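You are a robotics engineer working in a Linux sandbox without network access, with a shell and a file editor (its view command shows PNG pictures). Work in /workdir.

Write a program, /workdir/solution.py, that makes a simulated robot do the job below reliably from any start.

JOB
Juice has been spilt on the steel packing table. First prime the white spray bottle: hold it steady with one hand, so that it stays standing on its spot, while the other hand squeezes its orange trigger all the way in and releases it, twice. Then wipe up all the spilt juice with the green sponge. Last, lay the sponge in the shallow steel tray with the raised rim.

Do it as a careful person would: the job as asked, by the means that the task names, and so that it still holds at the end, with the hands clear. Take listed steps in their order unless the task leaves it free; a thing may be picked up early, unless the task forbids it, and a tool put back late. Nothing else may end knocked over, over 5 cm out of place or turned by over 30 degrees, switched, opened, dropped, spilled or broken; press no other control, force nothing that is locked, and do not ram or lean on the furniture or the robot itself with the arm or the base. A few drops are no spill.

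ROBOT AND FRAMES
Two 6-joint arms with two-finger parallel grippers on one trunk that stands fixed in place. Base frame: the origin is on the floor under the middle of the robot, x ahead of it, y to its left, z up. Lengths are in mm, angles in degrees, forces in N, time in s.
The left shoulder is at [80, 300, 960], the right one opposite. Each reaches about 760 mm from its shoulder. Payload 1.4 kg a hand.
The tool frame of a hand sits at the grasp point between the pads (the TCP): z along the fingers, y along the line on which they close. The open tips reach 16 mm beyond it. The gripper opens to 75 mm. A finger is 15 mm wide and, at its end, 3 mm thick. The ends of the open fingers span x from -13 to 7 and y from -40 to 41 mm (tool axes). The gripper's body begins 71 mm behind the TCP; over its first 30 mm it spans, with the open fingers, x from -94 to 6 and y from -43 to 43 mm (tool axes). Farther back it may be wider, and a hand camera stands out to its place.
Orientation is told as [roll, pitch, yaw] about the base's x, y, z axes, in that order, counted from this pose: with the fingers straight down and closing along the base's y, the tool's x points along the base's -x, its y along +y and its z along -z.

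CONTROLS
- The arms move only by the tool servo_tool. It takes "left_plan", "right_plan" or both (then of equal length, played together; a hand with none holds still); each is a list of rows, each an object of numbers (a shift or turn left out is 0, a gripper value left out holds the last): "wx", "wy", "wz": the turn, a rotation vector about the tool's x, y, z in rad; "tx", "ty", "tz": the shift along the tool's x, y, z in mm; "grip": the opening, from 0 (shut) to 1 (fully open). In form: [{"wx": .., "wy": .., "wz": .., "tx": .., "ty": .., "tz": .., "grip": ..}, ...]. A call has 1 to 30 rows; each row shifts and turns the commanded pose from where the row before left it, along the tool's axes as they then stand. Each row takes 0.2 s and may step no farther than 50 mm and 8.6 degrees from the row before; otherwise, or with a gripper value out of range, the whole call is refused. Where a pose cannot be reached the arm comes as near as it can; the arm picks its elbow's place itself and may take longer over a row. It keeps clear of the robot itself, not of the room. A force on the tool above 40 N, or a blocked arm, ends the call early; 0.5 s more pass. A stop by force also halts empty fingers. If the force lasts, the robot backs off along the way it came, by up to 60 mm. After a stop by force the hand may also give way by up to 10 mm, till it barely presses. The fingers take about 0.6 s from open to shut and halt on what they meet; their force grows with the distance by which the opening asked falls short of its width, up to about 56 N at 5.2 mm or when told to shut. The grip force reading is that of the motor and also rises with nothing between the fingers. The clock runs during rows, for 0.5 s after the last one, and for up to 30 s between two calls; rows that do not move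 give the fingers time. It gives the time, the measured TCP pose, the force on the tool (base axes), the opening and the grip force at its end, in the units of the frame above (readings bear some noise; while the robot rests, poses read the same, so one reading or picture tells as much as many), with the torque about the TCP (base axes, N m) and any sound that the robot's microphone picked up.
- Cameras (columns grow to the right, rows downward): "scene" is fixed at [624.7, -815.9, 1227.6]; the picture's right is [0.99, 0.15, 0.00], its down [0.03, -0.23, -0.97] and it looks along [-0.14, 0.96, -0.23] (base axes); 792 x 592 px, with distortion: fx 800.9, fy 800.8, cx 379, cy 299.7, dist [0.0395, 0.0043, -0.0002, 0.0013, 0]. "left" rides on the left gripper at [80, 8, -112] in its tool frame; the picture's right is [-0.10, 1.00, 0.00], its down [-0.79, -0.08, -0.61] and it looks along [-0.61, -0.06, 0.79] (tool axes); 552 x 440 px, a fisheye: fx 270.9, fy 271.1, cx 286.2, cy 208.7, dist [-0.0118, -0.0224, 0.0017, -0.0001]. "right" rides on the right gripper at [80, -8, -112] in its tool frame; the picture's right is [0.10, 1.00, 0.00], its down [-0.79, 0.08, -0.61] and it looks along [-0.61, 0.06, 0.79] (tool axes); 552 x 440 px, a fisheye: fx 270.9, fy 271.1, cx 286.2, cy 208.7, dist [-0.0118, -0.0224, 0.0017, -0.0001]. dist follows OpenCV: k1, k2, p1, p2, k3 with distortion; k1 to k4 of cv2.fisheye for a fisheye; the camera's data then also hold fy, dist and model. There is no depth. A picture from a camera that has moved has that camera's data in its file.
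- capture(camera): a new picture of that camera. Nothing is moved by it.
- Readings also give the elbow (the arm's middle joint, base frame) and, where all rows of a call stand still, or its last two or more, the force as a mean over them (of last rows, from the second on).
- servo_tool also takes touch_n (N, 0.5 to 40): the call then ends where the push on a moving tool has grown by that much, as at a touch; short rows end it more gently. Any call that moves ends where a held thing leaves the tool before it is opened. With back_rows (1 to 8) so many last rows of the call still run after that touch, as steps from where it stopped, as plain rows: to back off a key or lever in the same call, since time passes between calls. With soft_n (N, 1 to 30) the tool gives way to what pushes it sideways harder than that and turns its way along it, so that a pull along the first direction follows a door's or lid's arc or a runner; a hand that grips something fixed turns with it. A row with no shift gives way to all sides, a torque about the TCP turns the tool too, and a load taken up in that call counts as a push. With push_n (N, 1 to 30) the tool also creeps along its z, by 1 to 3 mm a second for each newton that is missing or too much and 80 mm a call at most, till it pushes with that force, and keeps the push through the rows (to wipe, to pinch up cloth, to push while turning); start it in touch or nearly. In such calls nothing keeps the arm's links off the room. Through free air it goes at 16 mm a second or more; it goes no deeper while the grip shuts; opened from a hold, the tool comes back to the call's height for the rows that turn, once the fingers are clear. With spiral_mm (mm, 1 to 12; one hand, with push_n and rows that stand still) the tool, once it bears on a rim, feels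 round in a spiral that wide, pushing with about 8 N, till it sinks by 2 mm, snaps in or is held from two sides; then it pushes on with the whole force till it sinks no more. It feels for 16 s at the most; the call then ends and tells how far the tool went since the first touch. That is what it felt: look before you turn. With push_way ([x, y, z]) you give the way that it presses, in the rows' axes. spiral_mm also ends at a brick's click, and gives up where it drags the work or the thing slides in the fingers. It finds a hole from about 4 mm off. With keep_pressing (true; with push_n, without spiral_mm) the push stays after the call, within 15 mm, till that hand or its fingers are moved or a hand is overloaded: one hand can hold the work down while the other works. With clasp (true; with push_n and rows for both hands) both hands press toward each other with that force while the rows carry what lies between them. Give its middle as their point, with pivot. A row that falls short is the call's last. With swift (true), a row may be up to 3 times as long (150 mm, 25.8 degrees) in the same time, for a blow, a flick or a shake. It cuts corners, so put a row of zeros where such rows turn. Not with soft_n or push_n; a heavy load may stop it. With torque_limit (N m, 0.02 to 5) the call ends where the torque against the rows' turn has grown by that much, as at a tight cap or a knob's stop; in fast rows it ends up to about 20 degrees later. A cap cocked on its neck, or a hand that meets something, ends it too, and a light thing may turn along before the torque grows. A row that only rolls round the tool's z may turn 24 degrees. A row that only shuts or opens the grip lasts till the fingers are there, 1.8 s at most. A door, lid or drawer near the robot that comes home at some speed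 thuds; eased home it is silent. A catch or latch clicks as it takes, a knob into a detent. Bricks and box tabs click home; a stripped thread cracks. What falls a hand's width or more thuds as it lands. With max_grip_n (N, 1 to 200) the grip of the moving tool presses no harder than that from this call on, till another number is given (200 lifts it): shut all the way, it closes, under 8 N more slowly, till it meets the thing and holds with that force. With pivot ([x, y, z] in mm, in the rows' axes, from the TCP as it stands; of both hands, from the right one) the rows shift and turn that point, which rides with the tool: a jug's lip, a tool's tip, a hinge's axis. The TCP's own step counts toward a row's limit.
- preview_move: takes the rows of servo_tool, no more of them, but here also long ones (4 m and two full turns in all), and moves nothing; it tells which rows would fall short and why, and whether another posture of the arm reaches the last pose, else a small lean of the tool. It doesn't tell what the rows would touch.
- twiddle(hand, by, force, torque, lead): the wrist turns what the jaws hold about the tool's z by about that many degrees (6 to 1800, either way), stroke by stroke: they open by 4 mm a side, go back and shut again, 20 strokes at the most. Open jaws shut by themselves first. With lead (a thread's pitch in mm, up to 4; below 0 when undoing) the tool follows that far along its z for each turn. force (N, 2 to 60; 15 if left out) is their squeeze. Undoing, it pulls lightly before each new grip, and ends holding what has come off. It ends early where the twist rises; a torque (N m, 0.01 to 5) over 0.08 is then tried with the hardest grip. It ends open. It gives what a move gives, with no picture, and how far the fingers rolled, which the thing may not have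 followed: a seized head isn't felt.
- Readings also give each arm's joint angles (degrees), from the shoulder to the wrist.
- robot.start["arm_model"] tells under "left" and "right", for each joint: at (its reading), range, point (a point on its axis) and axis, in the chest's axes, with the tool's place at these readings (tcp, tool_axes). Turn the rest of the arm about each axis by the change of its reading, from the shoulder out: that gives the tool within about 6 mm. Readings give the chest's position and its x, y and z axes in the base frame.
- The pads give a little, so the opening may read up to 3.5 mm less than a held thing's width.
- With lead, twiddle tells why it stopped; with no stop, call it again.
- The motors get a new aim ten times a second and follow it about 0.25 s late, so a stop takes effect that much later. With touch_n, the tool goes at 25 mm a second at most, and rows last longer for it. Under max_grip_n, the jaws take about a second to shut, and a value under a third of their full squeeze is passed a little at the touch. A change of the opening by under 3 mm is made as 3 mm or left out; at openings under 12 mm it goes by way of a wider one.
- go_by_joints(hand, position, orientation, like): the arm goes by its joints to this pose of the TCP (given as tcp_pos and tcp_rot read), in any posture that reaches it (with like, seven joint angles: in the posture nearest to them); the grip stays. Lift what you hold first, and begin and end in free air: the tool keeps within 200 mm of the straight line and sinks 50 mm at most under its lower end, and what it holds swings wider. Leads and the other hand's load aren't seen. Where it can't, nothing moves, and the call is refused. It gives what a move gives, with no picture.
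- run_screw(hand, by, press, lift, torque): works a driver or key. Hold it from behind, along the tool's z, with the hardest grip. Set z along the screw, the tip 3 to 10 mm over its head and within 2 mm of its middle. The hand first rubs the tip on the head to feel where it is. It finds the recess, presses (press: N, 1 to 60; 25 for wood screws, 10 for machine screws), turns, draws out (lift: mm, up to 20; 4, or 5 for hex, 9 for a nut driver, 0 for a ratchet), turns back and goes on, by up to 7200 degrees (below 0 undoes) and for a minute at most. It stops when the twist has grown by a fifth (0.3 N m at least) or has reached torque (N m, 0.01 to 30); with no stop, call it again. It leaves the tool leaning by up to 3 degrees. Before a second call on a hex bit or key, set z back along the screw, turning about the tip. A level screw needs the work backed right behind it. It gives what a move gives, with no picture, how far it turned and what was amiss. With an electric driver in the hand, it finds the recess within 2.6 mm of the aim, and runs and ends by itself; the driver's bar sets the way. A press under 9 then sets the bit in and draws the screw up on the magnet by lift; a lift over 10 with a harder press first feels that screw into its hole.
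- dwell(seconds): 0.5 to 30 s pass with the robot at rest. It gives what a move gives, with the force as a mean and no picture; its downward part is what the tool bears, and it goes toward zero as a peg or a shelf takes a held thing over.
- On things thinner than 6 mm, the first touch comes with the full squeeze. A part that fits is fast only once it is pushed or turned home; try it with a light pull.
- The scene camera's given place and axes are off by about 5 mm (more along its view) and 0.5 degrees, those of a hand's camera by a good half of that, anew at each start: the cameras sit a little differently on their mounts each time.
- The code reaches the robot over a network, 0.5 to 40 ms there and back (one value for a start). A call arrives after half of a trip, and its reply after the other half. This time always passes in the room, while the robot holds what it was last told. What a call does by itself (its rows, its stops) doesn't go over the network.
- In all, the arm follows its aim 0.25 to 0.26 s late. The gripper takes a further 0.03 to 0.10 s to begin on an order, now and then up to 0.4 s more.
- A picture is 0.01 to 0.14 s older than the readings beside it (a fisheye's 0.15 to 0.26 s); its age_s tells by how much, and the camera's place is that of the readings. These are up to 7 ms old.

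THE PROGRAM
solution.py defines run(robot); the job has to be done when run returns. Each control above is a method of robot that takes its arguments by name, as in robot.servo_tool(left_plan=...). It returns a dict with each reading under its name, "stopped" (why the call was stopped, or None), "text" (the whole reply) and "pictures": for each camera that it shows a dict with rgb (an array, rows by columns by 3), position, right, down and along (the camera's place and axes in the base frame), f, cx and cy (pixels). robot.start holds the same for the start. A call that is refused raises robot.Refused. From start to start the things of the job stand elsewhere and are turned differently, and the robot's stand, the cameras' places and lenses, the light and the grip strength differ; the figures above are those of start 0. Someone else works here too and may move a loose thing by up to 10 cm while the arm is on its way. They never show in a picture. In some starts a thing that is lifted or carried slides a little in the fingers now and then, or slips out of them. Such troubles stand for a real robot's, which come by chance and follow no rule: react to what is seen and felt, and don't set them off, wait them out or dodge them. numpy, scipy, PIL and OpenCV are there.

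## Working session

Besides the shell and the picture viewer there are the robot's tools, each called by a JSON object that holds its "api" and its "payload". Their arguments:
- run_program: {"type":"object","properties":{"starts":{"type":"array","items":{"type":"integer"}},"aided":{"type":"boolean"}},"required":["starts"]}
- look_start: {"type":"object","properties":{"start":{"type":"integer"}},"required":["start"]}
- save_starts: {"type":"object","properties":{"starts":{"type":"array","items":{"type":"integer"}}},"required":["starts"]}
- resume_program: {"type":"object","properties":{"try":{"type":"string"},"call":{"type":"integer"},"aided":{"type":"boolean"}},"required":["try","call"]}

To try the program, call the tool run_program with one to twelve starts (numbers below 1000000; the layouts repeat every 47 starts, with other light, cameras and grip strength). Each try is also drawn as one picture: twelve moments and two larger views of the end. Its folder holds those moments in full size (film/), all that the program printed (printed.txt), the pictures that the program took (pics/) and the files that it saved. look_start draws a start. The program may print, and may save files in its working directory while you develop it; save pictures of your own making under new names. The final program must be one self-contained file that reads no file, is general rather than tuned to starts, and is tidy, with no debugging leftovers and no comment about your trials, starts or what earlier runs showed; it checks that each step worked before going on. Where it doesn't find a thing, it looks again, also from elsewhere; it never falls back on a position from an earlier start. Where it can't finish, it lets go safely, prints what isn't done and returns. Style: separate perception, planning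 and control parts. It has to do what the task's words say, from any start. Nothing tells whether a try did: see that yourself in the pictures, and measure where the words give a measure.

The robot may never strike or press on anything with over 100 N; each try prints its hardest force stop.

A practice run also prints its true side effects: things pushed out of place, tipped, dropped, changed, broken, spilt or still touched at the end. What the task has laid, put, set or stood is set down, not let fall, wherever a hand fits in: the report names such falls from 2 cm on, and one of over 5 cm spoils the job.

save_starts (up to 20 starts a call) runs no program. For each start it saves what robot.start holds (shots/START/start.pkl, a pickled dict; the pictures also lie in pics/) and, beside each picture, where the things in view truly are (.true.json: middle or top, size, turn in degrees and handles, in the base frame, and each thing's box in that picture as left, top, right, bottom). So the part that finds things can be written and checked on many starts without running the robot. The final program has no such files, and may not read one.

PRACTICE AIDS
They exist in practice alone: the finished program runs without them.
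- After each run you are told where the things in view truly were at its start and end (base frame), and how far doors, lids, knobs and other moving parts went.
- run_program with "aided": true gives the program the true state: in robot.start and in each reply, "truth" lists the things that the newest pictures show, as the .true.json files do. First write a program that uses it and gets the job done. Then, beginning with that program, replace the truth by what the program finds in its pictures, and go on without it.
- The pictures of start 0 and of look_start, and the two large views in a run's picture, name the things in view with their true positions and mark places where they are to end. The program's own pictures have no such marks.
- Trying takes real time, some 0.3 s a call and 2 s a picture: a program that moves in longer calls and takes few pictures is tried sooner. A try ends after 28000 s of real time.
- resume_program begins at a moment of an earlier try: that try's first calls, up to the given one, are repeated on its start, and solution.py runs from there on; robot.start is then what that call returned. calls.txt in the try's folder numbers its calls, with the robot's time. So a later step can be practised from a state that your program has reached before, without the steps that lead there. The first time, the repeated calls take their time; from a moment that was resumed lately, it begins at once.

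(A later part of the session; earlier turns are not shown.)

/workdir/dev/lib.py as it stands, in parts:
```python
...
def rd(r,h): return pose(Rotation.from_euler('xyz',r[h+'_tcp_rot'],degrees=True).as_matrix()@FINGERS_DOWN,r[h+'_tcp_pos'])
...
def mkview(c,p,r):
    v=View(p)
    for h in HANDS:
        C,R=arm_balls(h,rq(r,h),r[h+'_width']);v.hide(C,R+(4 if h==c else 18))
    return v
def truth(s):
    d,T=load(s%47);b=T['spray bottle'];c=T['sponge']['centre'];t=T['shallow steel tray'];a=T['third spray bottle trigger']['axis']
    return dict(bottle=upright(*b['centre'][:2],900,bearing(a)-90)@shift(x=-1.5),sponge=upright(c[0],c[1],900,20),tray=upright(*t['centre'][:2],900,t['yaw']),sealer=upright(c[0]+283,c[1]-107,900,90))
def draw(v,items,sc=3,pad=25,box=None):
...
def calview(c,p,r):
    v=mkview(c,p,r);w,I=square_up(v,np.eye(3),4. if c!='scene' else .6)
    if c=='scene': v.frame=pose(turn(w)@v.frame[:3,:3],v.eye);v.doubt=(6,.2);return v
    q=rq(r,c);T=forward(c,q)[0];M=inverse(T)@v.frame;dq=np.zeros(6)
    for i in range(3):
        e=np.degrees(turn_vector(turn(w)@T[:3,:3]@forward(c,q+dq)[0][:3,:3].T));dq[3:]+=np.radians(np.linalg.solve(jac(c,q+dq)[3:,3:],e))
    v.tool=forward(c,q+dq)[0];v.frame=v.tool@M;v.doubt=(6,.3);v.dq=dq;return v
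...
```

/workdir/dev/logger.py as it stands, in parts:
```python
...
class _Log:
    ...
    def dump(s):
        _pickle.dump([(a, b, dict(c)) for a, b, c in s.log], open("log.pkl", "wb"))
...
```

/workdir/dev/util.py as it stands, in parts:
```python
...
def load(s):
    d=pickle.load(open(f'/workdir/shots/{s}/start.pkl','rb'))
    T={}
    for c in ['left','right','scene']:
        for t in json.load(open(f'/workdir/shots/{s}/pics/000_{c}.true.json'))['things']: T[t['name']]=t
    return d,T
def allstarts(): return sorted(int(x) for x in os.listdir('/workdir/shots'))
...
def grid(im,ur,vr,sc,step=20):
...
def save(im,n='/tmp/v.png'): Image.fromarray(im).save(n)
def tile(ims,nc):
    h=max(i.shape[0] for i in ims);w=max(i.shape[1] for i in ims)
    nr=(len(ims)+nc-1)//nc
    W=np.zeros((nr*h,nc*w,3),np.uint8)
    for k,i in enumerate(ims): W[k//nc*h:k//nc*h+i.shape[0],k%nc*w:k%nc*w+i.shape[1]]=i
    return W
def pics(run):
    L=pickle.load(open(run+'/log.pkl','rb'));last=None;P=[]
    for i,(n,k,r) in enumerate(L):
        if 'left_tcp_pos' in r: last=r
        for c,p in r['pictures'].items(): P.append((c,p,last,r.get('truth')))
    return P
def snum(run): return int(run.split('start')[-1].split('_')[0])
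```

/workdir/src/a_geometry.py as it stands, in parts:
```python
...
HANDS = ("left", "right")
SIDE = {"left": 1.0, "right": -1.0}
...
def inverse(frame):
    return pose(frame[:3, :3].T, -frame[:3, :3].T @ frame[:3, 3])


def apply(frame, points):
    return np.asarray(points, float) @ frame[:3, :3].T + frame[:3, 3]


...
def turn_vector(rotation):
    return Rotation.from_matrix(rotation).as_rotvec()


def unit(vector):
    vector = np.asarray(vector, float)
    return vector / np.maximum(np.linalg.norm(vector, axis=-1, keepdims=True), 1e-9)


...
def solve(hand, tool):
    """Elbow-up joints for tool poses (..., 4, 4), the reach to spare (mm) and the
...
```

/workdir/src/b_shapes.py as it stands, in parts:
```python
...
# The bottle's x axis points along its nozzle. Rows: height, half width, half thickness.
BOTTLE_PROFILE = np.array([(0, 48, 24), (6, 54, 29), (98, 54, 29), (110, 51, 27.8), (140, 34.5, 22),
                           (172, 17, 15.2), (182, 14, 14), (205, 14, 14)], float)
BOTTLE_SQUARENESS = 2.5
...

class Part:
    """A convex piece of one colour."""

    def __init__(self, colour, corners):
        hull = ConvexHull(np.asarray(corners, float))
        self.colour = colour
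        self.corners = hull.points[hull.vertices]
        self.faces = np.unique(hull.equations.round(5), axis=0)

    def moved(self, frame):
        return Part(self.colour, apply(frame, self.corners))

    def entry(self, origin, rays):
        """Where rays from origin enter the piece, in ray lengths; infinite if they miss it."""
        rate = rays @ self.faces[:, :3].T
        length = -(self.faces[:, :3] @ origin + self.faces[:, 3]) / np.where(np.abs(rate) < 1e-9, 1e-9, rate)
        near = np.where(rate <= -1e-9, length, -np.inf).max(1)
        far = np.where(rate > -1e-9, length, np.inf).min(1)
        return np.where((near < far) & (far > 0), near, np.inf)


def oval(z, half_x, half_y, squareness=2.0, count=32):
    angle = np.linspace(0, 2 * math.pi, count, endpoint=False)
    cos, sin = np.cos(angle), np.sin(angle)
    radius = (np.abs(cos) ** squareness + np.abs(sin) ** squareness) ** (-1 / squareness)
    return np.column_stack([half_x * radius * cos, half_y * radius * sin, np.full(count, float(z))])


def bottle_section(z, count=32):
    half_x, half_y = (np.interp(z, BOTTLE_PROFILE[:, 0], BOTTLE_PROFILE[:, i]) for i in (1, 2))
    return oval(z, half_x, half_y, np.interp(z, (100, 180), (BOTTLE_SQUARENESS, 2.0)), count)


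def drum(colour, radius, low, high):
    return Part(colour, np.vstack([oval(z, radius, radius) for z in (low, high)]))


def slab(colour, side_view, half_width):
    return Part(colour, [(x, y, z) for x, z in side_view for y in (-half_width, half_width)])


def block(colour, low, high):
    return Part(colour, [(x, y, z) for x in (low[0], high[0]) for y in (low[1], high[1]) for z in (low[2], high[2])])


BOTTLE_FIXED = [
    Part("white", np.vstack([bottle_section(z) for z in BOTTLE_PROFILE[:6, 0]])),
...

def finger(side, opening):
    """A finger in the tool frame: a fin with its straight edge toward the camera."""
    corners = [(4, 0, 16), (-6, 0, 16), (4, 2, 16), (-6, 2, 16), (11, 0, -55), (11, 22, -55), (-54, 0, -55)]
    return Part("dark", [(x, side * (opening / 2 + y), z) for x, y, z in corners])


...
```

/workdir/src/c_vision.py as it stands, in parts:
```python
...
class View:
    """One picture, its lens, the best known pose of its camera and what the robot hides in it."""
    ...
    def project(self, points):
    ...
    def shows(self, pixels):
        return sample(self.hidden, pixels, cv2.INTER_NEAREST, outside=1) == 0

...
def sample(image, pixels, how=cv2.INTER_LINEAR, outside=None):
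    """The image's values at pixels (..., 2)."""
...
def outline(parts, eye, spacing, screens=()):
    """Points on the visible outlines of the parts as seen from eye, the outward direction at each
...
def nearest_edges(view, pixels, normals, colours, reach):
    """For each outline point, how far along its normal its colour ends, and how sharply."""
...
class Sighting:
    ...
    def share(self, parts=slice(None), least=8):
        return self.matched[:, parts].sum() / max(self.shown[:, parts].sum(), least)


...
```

View /tmp/v.png

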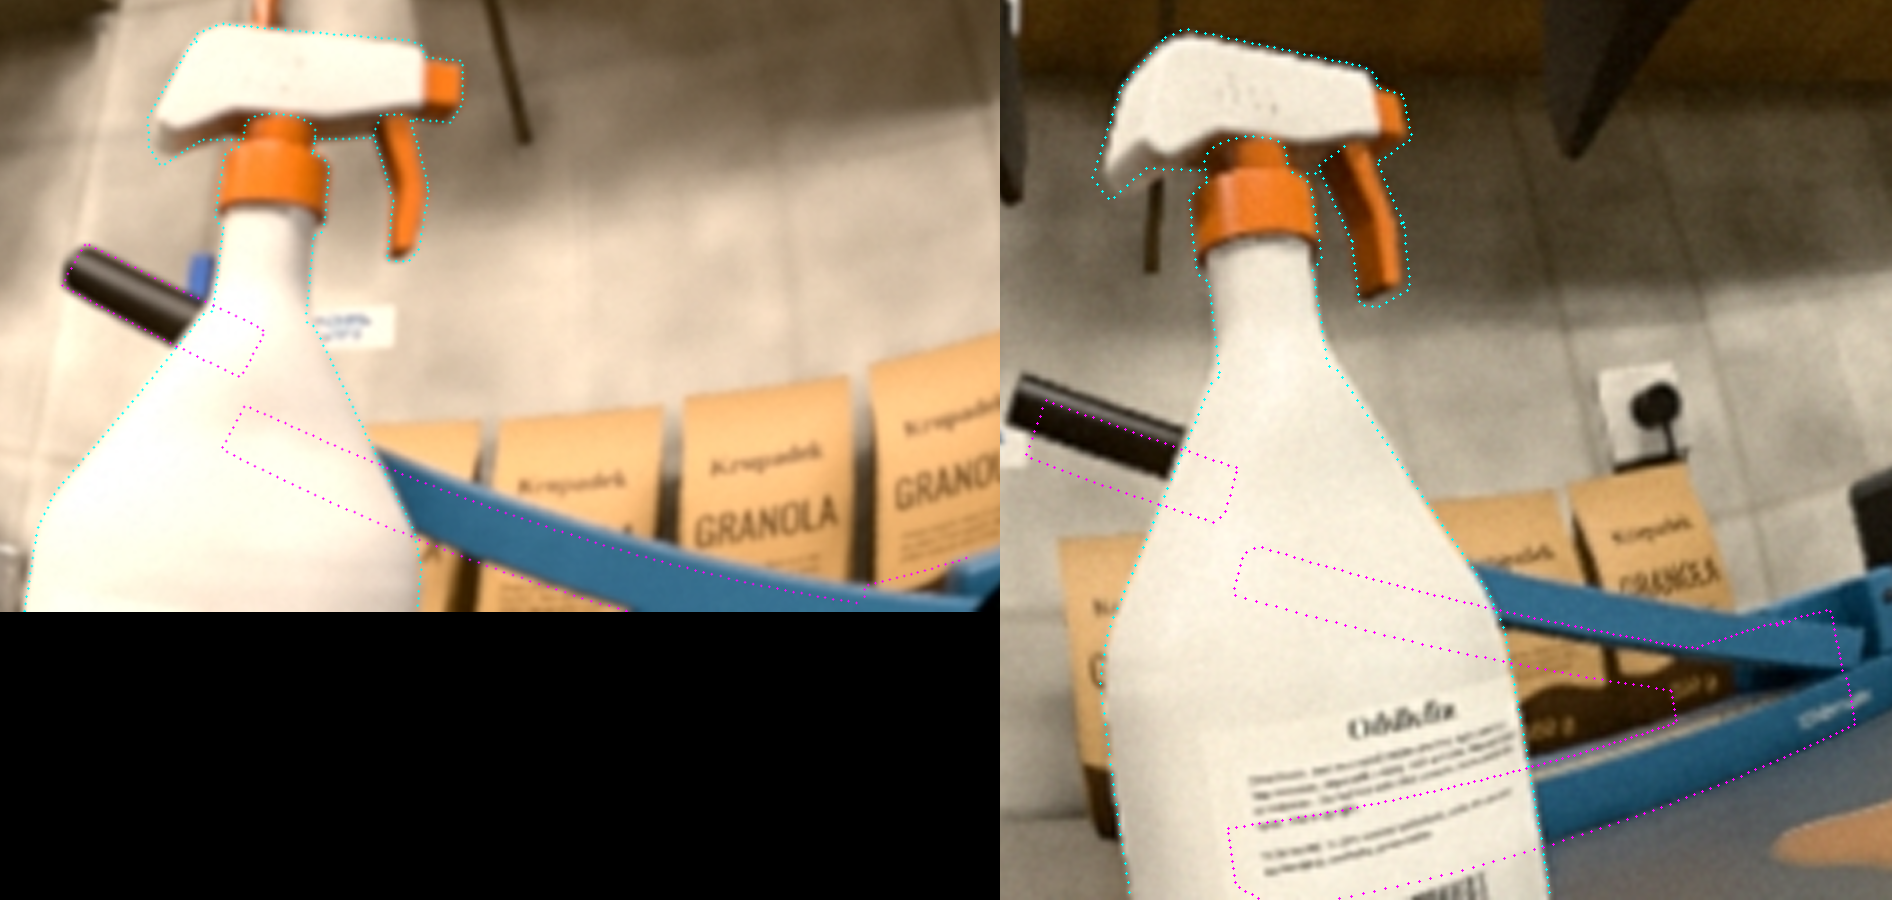

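```bash
cd /workdir/dev; cat > shape.py <<'E'
from lib import *
import os
if not os.path.exists('/tmp/views.pkl'):
    V=[]
    for s in allstarts():
        d,_=load(s)
        if d['pictures']['scene']['position'][0]>0: V.append((s,'scene',d['pictures']['scene'],d,calview('scene',d['pictures']['scene'],d).frame))
    for run in sorted(glob.glob('../runs/005*')):
        for c,p,r,_ in pics(run)[3:9]: V.append((snum(run),c,p,r,calview(c,p,r).frame))
    pickle.dump([(s,c,p,{k:v for k,v in r.items() if k!='pictures'},F) for s,c,p,r,F in V],open('/tmp/views.pkl','wb'))
what=sys.argv[1]
V=[]
for s,c,p,r,F in pickle.load(open('/tmp/views.pkl','rb')):
    v=mkview(c,p,r);v.frame=F;v.doubt=(5 if c=='scene' else 15,.25);v.colours={k:a for k,a in v.colours.items() if k in dict(bottle=('white','orange'),sealer=('blue','dark'),sponge=('green',))[what]};V.append((truth(s),v))
def bev(part,r): return Part(part.colour,(part.corners[:,None]+r*np.vstack([np.eye(3),-np.eye(3)])).reshape(-1,3))
def bottle(t):
    t=iter(t);n=lambda:next(t);pts=lambda k:[(n(),n()) for _ in range(k)]
    sq=n();sq2=n();a=n();b=n();prof=[(0,n(),n()),(6,a,b),(96,a,b),(110,n(),n()),(125,n(),n()),(174,n(),n())]
    P=[Part('white',np.vstack([oval(z,x,y,np.interp(z,(100,180),(sq,sq2))) for z,x,y in prof]))]
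    z0=n();z1=n();P+=[drum('white',n(),170,z0),drum('orange',n(),z0,z1),drum('orange',n(),z1,n())]
    h=pts(5);w=n();P+=[bev(slab('white',h,w),3),bev(slab('white',[h[0],h[4]]+pts(2),w),3)]
    x=n();w=n();z=n();P+=[bev(block('orange',(44,-w,z-w),(x,w,z+w)),1.5)]
    g=pts(6);w=n();P+=[bev(slab('orange',g[:4],w),1.5),bev(slab('orange',g[2:],w),1.5)]
    return P
def sealer(t):
    t=iter(t);n=lambda:next(t);pts=lambda k:[(n(),n()) for _ in range(k)]
    x0=n();z=n()
    return [block('blue',(x0,n(),n()),(n(),n(),z)),block('blue',(x0,n(),z),(n(),n(),n())),block('blue',(x0,-12,z),(n(),n(),n())),slab('blue',pts(4),n()),bev(slab('dark',pts(4),n()),6)]
def sponge(t): return [bev(block('green',(-t[0],-t[1],t[2]),(t[0],t[1],t[3])),3)]
mk=globals()[what]
t0=np.array(dict(bottle=[2.5,2,54,29,48,24,51,27.8,43,25,16,15,205,225,14,17,11.5,238,-25,239,41,249,41,267,-23,264,-29,260,10,-39,231,-37,227,57.5,6.5,259,33.5,244,39.5,245,47,220,41.5,220,44.5,200.5,40.5,200.5,6],
 sealer=[-210,30,-52,0,110,15,-50,-140,-12,70,-190,13,70,-171,30,103,141,96,159,-178,48,11,114,182,183,210,179,218,110,190,4],sponge=[40,25,3,27])[what],float)
sd=np.full(len(t0),2. if what=='bottle' else 6.)
if what=='bottle': sd[:2]=.3
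t=t0.copy();cur={}
for it in range(5):
    P=mk(t);PP=[mk(t+.1*sd*e) for e in np.eye(len(t))];A=np.diag(sd**-2.);B=-(t-t0)/sd**2;sh=[];E=[]
    for k,(G,v) in enumerate(V):
        scr=[(s,G['sealer']) for s in SEALER] if what=='bottle' else [(s,G['bottle']) for s in BOTTLE]
        f=fit([v],P,G[what],doubt=(.5,.5,.1,.01,.01,.5),screens=scr,reaches=(12,8,6,4,3,2));F=f.seen_as[0];sh.append(f.share())
        if f.share()<.5: continue
        if not v.fisheye: E.append(np.r_[(F[:3,3]-G[what][:3,3])@v.frame[:3,:3],(F[:3,3]-G[what][:3,3])@F[:3,:3]])
        p,n,o=outline(P,apply(inverse(F),v.eye),2.5,[(s,inverse(g)@F) for s,g in scr]);W=apply(F,p);N=n@F[:3,:3].T;px=v.project(W);d=(v.project(W+.1*N)-px)*10;g=np.linalg.norm(d,axis=1)
        off,shp=nearest_edges(v,px,unit(d),np.array([q.colour for q in P])[o],3)
        w=.3*np.clip((shp-.02)/.06,0,1)*v.shows(px)/(1+(off/1.5)**2)**2
        J=np.zeros((len(p),len(t)))
        for j in range(len(P)):
            m=o==j;h0=(n[m]@P[j].corners.T).max(1)
            for i in range(len(t)): J[m,i]=((n[m]@PP[i][j].corners.T).max(1)-h0)/(.1*sd[i])
        J*=g[:,None];K=np.hstack([N,np.cross(W-v.eye,N)])*g[:,None]
        pr=np.diag([v.doubt[0]**-2.]*3+[np.radians(.25)**-2]*3);x0=np.r_[F[:3,3]-G[what][:3,3],0,0,0]
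        KK=np.linalg.inv(K.T*w@K+pr);JK=J.T*w@K
        A+=J.T*w@J-JK@KK@JK.T;B+=J.T@(w*off)-JK@KK@(K.T@(w*off)-pr@x0)
    t=t+np.linalg.solve(A,B);print(it,round(np.mean(sh),3),np.mean(E,0),np.std(E,0))
print(list(map(float,t.round(1))))
E
time python3 shape.py bottle; python3 shape.py sealer;  python3 shape.py sponge
```

```text
0 0.709 [ 0.4 -2.3  6.9 -1.2 -0.3  0.1] [4.2 4.  4.9 5.2 8.2 3.8]
1 0.757 [ 0.2 -2.2  4.8 -1.  -0.2  0.6] [3.9 4.1 4.7 4.4 6.7 4. ]
2 0.764 [ 0.  -2.1  3.7 -0.9 -0.2  0.8] [3.8 4.1 4.6 4.  6.  4.1]
3 0.771 [-0.1 -2.   3.1 -0.9 -0.2  0.9] [3.8 4.  4.6 3.9 5.5 4.1]
4 0.774 [-0.1 -1.9  2.6 -1.  -0.3  1. ] [3.7 4.  4.6 3.9 5.3 4.1]
[2.6, 2.2, 53.7, 29.9, 43.7, 20.5, 50.4, 27.4, 42.8, 23.7, 16.7, 15.6, 207.0, 224.7, 14.2, 16.6, 10.9, 235.3, -19.3, 238.4, 43.7, 251.5, 40.6, 266.7, -22.4, 262.8, -27.7, 260.2, 9.4, -37.0, 232.2, -36.3, 228.2, 56.8, 6.6, 258.4, 34.1, 243.2, 39.5, 243.0, 46.2, 218.9, 40.4, 219.6, 42.6, 201.0, 39.8, 200.8, 5.7]
0 0.514 [-1.7 -3.2 -0.4 -2.6 -1.7  3.3] [3.4 4.7 5.8 5.9 3.4 3.7]
1 0.539 [-2.  -0.2 -3.6 -4.7 -0.5  1.4] [3.7 3.9 4.  3.3 4.1 3.3]
2 0.588 [-1.2  0.7 -2.  -2.8  0.2 -0. ] [3.4 3.4 3.2 2.8 3.5 3.4]
3 0.667 [-0.9  0.4 -1.5 -2.1  0.2  0.1] [3.6 3.7 4.1 4.  3.6 3.7]
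4 0.723 [-0.8 -0.4 -0.8 -1.   0.6  0.6] [3.6 4.1 4.1 4.  3.6 4.1]
[-220.3, 30.9, -56.2, 0.1, 105.9, 11.2, -55.9, -150.7, -9.7, 74.5, -203.3, 11.2, 74.6, -174.4, 30.0, 105.2, 143.7, 94.5, 161.7, -176.9, 53.6, 11.3, 115.1, 179.7, 186.4, 209.6, 179.5, 219.6, 106.5, 187.8, 4.6]
0 0.724 [-0.6 -1.7 -1.4 -0.2 -0.3  2.1] [3.5 4.3 1.3 3.5 2.2 4. ]
1 0.77 [-0.8 -0.1 -0.9 -0.3 -0.1  0.4] [3.6 4.3 1.1 3.6 2.1 4. ]
2 0.777 [-0.9 -0.  -0.5 -0.6 -0.   0.1] [3.7 4.2 1.2 3.7 2.3 3.8]
3 0.778 [-0.9  0.  -0.2 -0.7  0.1  0. ] [3.7 4.2 1.1 3.7 2.3 3.9]
4 0.778 [-0.9 -0.  -0.1 -0.8  0.1 -0. ] [3.8 4.2 1.1 3.7 2.3 3.9]
[41.4, 26.8, 4.7, 29.2]
real	1m6.828s
user	1m18.873s
sys	0m3.217s
```

```bash
cd /workdir/src; python3 - <<'E'
s=open('b_shapes.py').read()
a=s.index('BOTTLE_PROFILE = ');b=s.index('class Part')
s=s[:a]+'''BOTTLE_PROFILE = np.array([(0, 45, 21.5), (6, 53.7, 29.6), (96, 53.7, 29.6), (110, 50.4, 27.4), (125, 42.8, 24.5),
                           (174, 16.7, 15.6), (182, 14.2, 14.2), (207, 14.2, 14.2)], float)
NECK_RADIUS, COLLAR_RADIUS = 14.2, 16.7
TRIGGER_PIVOT = np.array([35.0, 0.0, 248.0])
TRIGGER_TRAVEL = 20.0
SPONGE_SIZE = np.array([89.0, 59.0, 32.0])
TRAY_SIZE = np.array([212.0, 162.0, 22.0])


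'''+s[b:]
s=s.replace("(BOTTLE_SQUARENESS, 2.0)","(2.6, 2.1)")
a=s.index('BOTTLE_FIXED = ');b=s.index('def finger(')
s=s[:a]+'''def rounded(part, radius):
    """The part grown by radius, with its edges bevelled."""
    return Part(part.colour, (part.corners[:, None] + radius * np.vstack([np.eye(3), -np.eye(3)])).reshape(-1, 3))


BOTTLE_FIXED = [
    Part("white", np.vstack([bottle_section(z) for z in BOTTLE_PROFILE[:6, 0]])),
    drum("white", NECK_RADIUS, 170, 207),
    rounded(slab("white", [(-19.3, 238.4), (43, 251.3), (40.6, 266.7), (-22.4, 262.8), (-27.7, 260.2)], 9.4), 3),
    rounded(slab("white", [(-19.3, 238.4), (-27.7, 260.2), (-37.5, 232.2), (-36.3, 228.2)], 9.4), 3),
    drum("orange", COLLAR_RADIUS, 207, 224.7),
    drum("orange", 10.9, 224.7, 236),
    rounded(block("orange", (44, -6.6, 251.8), (56.8, 6.6, 265)), 1.5),
]
TRIGGER = [rounded(slab("orange", [(34.1, 243.2), (39.5, 243), (46.2, 218.9), (40.4, 219.6)], 5.7), 1.5),
           rounded(slab("orange", [(46.2, 218.9), (40.4, 219.6), (42.6, 201), (39.8, 200.8)], 5.7), 1.5)]
BOTTLE = BOTTLE_FIXED + TRIGGER
WHITE_PARTS, ORANGE_PARTS = slice(0, 4), slice(4, None)

SPONGE = [rounded(block("green", (-41.4, -26.8, 4.5), (41.4, 26.8, 29.2)), 3)]

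# The bag sealer beside the bottle; its x axis runs from the hinge to the raised handle.
SEALER = [
    block("blue", (-221, -56, 0), (105, 12, 31)),
    block("blue", (-221, -56, 31), (-151, -9, 74.5)),
    block("blue", (-221, -12, 31), (-204, 12, 74.5)),
    slab("blue", [(-174, 31), (104, 143.5), (95, 162), (-181, 52)], 11.3),
    rounded(slab("dark", [(113, 179), (185, 209), (180, 220), (107, 188.5)], 4.6), 6),
]


'''+s[b:]
open('b_shapes.py','w').write(s)
E
cd ../dev; sed -i 's/shift(x=-1.5)/shift(x=-2.2)/' lib.py
cat > fing.py <<'E'
from lib import *
V=[]
def fv(c,p,r):
    v=View(p,(2.5,.3));v.frame=inverse(rd(r,c))@v.frame;v.frame[:3,3]=(80,8*SIDE[c],-112);v.hidden[262:]=1;v.colours={'dark':v.colours['dark']};return v
for s in allstarts():
    d,_=load(s)
    for c in HANDS: V.append((s,c,fv(c,d['pictures'][c],d)))
def mk(t):
    c=[(t[0],0,t[1]),(t[2],0,t[3]),(t[0],t[4],t[1]),(t[2],t[4],t[3]),(11,0,-55),(11,t[5],-55),(t[6],0,-55),(t[7],0,5),(6,t[8],-10)]
    return [Part('dark',[(x,sd*(37.5+y),z) for x,y,z in c]) for sd in(-1,1)]
t0=np.array([4,16,-6,16,2,22,-54,-14,9.5]);sd=np.full(len(t0),3.);t=t0.copy()
for it in range(5):
    P=mk(t);PP=[mk(t+.1*sd*e) for e in np.eye(len(t))];A=np.diag(sd**-2.);B=-(t-t0)/sd**2;sh=[];E={h:[] for h in HANDS}
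    for s,c,v in V:
        f=fit([v],P,np.eye(4),doubt=(.01,)*6,reaches=(16,12,8,6,4,3,2));F=f.seen_as[0];sh.append(f.share())
        if f.share()<.5: continue
        x0=apply(F,v.eye)-v.eye;E[c].append(x0)
        p,n,o=outline(P,apply(inverse(F),v.eye),1.);W=apply(F,p);N=n@F[:3,:3].T;px=v.project(W);d=(v.project(W+.1*N)-px)*10;g=np.linalg.norm(d,axis=1)
        off,shp=nearest_edges(v,px,unit(d),np.array([q.colour for q in P])[o],3)
        w=.1*np.clip((shp-.02)/.06,0,1)*v.shows(px)/(1+(off/1.5)**2)**2
        J=np.zeros((len(p),len(t)))
        for j in range(len(P)):
            m=o==j;h0=(n[m]@P[j].corners.T).max(1)
            for i in range(len(t)): J[m,i]=((n[m]@PP[i][j].corners.T).max(1)-h0)/(.1*sd[i])
        J*=g[:,None];K=np.hstack([N,np.cross(W-v.eye,N)])*g[:,None]
        pr=np.diag([v.doubt[0]**-2.]*3+[np.radians(.3)**-2]*3);x0=np.r_[x0,turn_vector(F[:3,:3])]
        KK=np.linalg.inv(K.T*w@K+pr);JK=J.T*w@K
        A+=J.T*w@J-JK@KK@JK.T;B+=J.T@(w*off)-JK@KK@(K.T@(w*off)-pr@x0)
    t=t+np.linalg.solve(A,B);print(it,round(np.mean(sh),3),[(len(e),np.mean(e,0),np.std(e,0)) for e in E.values()],t)
ims=[]
for run in sorted(glob.glob('../runs/005*'))[:3]:
  for h in HANDS:
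    o=[]
    for c,p,r,_ in pics(run):
        if c==h:
            v=fv(c,p,r);f=fit([v],P,np.eye(4),doubt=(.01,)*6,reaches=(16,12,8,6,4,3,2));o+=[f.seen_as[0][:3,3],round(f.share(),2)]
    print(snum(run),h,*o);ims.append(draw(v,[(P,f.seen_as[0])],3,6))
save(tile(ims[:4],2))
E
python3 fing.py
```

```text
0 0.693 [(52, array([-1.6, -0. , -1.6]), array([2.1, 1.7, 2.5])), (53, array([-1.6, -0.4, -2.1]), array([2.7, 1.7, 2.3]))] [  1.7  15.4  -6.   14.8  -0.9  24.9 -54.  -14.    9.5]
1 0.548 [(29, array([-1.8,  0.3, -3.1]), array([2.3, 1.8, 2.4])), (49, array([-1.5, -0.3, -4.2]), array([2.7, 1.6, 2.2]))] [  1.6  12.9  -6.   12.3  -1.3  23.1 -54.  -14.    8.1]
2 0.585 [(42, array([-0.8,  0.1, -2.7]), array([2. , 1.6, 2.2])), (52, array([-0.6, -0.5, -3.6]), array([2.7, 1.7, 2.2]))] [  2.3  11.7  -6.    9.5  -1.7  23.4 -54.  -14.    6. ]
3 0.507 [(14, array([-0.7, -0.1, -1.2]), array([2.4, 1.7, 2.1])), (48, array([-0. , -0.6, -2.9]), array([2.6, 1.6, 2.2]))] [  1.2  11.3  -6.    7.3  -1.9  23.8 -54.  -14.    9.5]
4 0.623 [(46, array([-1.4,  0.1, -3.1]), array([2.1, 1.6, 2.2])), (53, array([-1.5, -0.5, -3.9]), array([2.7, 1.6, 2.2]))] [  1.5  10.2  -6.    5.6  -1.9  24.4 -54.  -14.    5.5]
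1 left [-0.7 -1.9 -1.2] 0.61 [-1.  -2.1 -1.4] 0.58 [-1.  -2.2 -1.7] 0.67 [-1.2 -2.2 -1.6] 0.66
1 right [-1.7 -2.1 -5.9] 0.76 [-1.9 -2.  -6.1] 0.68 [-1.7 -2.1 -6.3] 0.73 [-2.9 -1.3 -3.8] 0.54
12 left [ 0.5 -1.7 -2.5] 0.61 [ 0.6 -1.6 -3.5] 0.66 [ 0.7 -1.3 -3.6] 0.71 [ 0.7 -1.6 -3.4] 0.67
12 right [-0.  -1.6 -5.3] 0.71 [ 0.2 -1.7 -5.9] 0.7 [-0.3 -1.4 -5.2] 0.62 [-1.  -0.8 -3. ] 0.51
26 left [ 0.6  2.5 -8.9] 0.48 [  0.3   2.4 -10.1] 0.68 [  0.4   2.5 -10.3] 0.76 [  0.4   2.4 -10. ] 0.7
26 right [ 1.2  1.3 -3.9] 0.71 [ 1.2  1.1 -3.8] 0.69 [ 1.2  1.2 -4. ] 0.71 [ 0.6  2.  -2.3] 0.53
```

View /tmp/v.png

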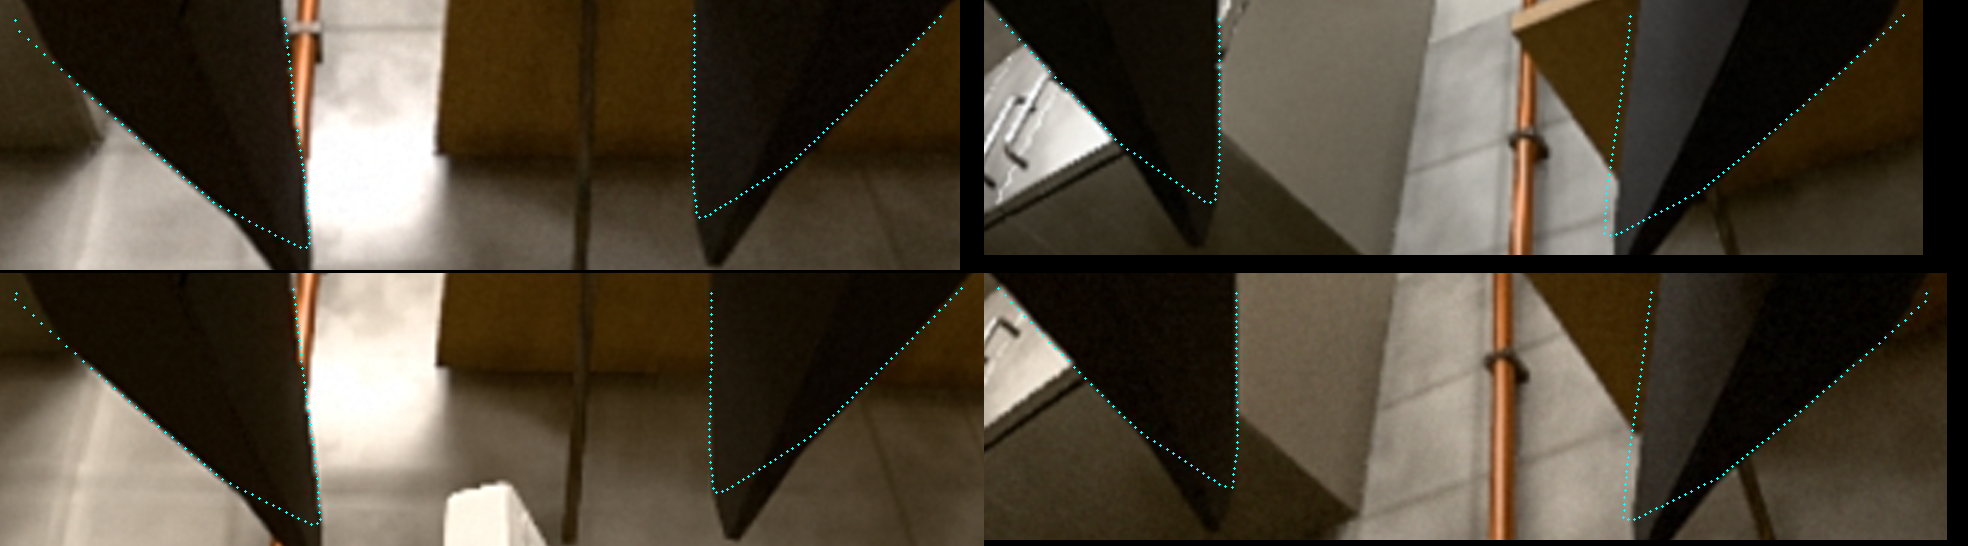

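```bash
cd /workdir/dev; python3 - <<'E'
s=open('fing.py').read()
a=s.index('def mk');b=s.index('for it in')
s=s[:a]+'''def mk(t):
    tip=[(t[0],0,t[1]),(t[0],t[2],t[1]),(-6,t[3],16),(-6,2,16)];mid=[(7,0,t[4]),(7,t[5],t[4]),(t[6],t[9],t[4])];root=[(11,0,-55),(11,t[7],-55),(t[8],t[10],-55)]
    return [Part('dark',[(x,sd*(37.5+y),z) for x,y,z in c]) for sd in(-1,1) for c in (tip+mid,mid+root)]
t0=np.array([4,16,2,0,-10,8,-23,25,-54,0,0.]);sd=np.array([1,1,1,.5,4,2,2,3,3,.5,.5]);t=t0.copy()
'''+s[b:]
s=s.replace("range(5)","range(6)").replace("t=t+np.linalg.solve(A,B)","t=t+.7*np.linalg.solve(A,B)")
open('fing.py','w').write(s)
E
python3 fing.py
```

```text
0 0.531 [(25, array([-2.9,  0.1, -0.8]), array([2.2, 2. , 2.6])), (51, array([-2.2, -0.3, -2.1]), array([2.6, 1.6, 2.2]))] [  3.6  15.1   3.1  -0.  -10.3   7.1 -23.   24.6 -54.    0.2   0.5]
1 0.482 [(7, array([-2.7, -0.1,  0.4]), array([2.1, 1.7, 2.5])), (36, array([-2.2, -0.2, -0.7]), array([2.6, 1.7, 1.7]))] [  3.4  15.1   3.3  -0.   -9.2   6.7 -23.   23.6 -54.    0.3   0.6]
2 0.54 [(27, array([-2.2,  0.3, -0.3]), array([2.2, 1.7, 2.5])), (49, array([-1.8, -0.3, -1.4]), array([2.6, 1.6, 2.2]))] [  3.3  14.8   4.1   0.   -8.7   5.9 -23.   23.1 -54.    0.3   0.9]
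3 0.541 [(30, array([-2.2,  0.1, -0. ]), array([2.2, 1.7, 2.4])), (50, array([-1.5, -0.3, -1.1]), array([2.6, 1.6, 2.2]))] [  3.4  14.5   5.2   0.   -7.9   5.1 -23.   22.7 -54.    0.1   1. ]
4 0.565 [(36, array([-1.4,  0. , -0.3]), array([2. , 1.8, 2.3])), (52, array([-1. , -0.3, -1.5]), array([2.6, 1.6, 2.2]))] [  3.5  14.3   5.8   0.   -7.6   4.5 -23.   22.4 -54.    0.    1.1]
5 0.584 [(42, array([-0.9,  0.1, -0.5]), array([2. , 1.7, 2.3])), (52, array([-0.7, -0.3, -1.5]), array([2.6, 1.6, 2.3]))] [  3.4  14.1   6.2   0.   -7.6   4.2 -23.   22.2 -54.    0.    1.2]
1 left [ 0.2 -2.3  1.6] 0.65 [ 0.  -2.5  1.5] 0.58 [-0.1 -2.6  0.8] 0.67 [-0.2 -2.6  1.1] 0.62
1 right [-0.7 -1.9 -3.7] 0.67 [-0.8 -1.9 -3.8] 0.62 [-0.7 -2.  -3.6] 0.6 [-0.9 -1.9 -4. ] 0.51
12 left [ 1.4 -1.9 -0.5] 0.57 [ 1.4 -2.  -0.8] 0.57 [ 1.6 -1.7 -1.3] 0.66 [ 1.5 -2.  -0.6] 0.64
12 right [ 1.1 -1.3 -2.8] 0.67 [ 1.1 -1.4 -3.3] 0.64 [ 1.  -1.2 -3.2] 0.56 [ 1.  -1.4 -3.1] 0.53
26 left [ 1.4  2.2 -6.7] 0.48 [ 1.3  2.3 -7.8] 0.62 [ 1.5  2.3 -8.1] 0.65 [ 1.5  2.3 -7.9] 0.64
26 right [ 2.2  1.6 -2. ] 0.61 [ 2.2  1.4 -1.8] 0.64 [ 2.1  1.6 -1.4] 0.63 [ 2.1  1.7 -1.9] 0.49
```

View /tmp/v.png

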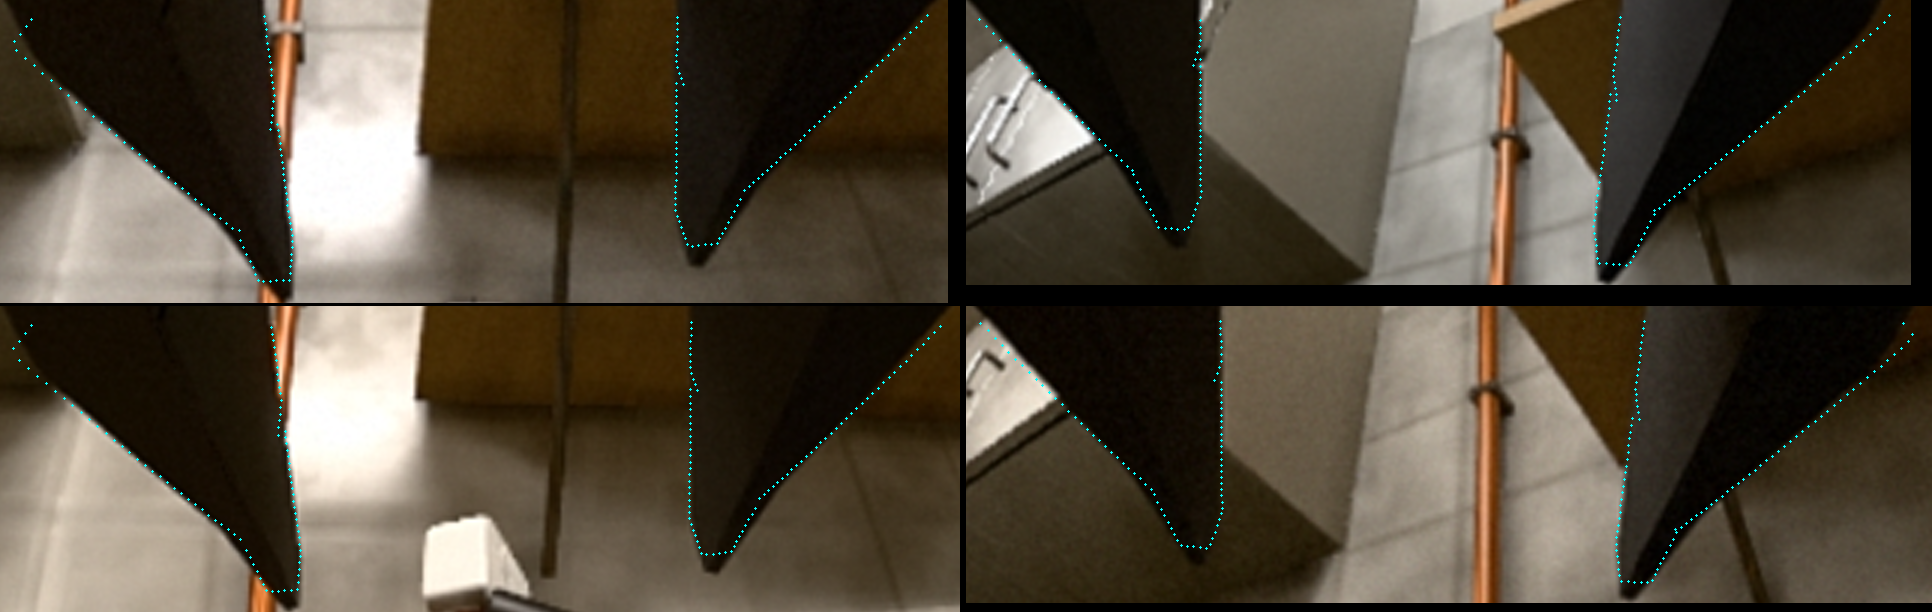

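```bash
cd /workdir/dev; python3 - <<'E'
s=open('fing.py').read()
exec(s[:s.index('for it in')])
P=mk([3.4,14.1,6.2,0,-7.6,4.2,-23,22.2,-54,0,1.2])
out=[]
ur=(-70,70);vr=(-65,25);sc=7
Y,Z=np.meshgrid(np.arange(ur[0],ur[1],1/sc),np.arange(vr[1],vr[0],-1/sc));W=np.dstack([5+(16-Z)*.05,Y,Z])
for h in HANDS:
    Fs=[(v,fit([v],P,np.eye(4),doubt=(.01,)*6,reaches=(16,12,8,6,4,3,2)).seen_as[0]) for s,c,v in V if c==h]
    m=np.mean([F[:3,3] for v,F in Fs],0);print(m)
    A=np.percentile([sample(v.rgb,v.project(apply(F,W-m))).max(2) for v,F in Fs],70,axis=0)
    out.append(grid(np.dstack([np.clip(A*2.2,0,255).astype(np.uint8)]*3),ur,vr,sc,10))
save(np.hstack(out))
E
```

```text
[-0.6 -0.2 -0.7]
[-0.3 -0.4 -1.3]
```

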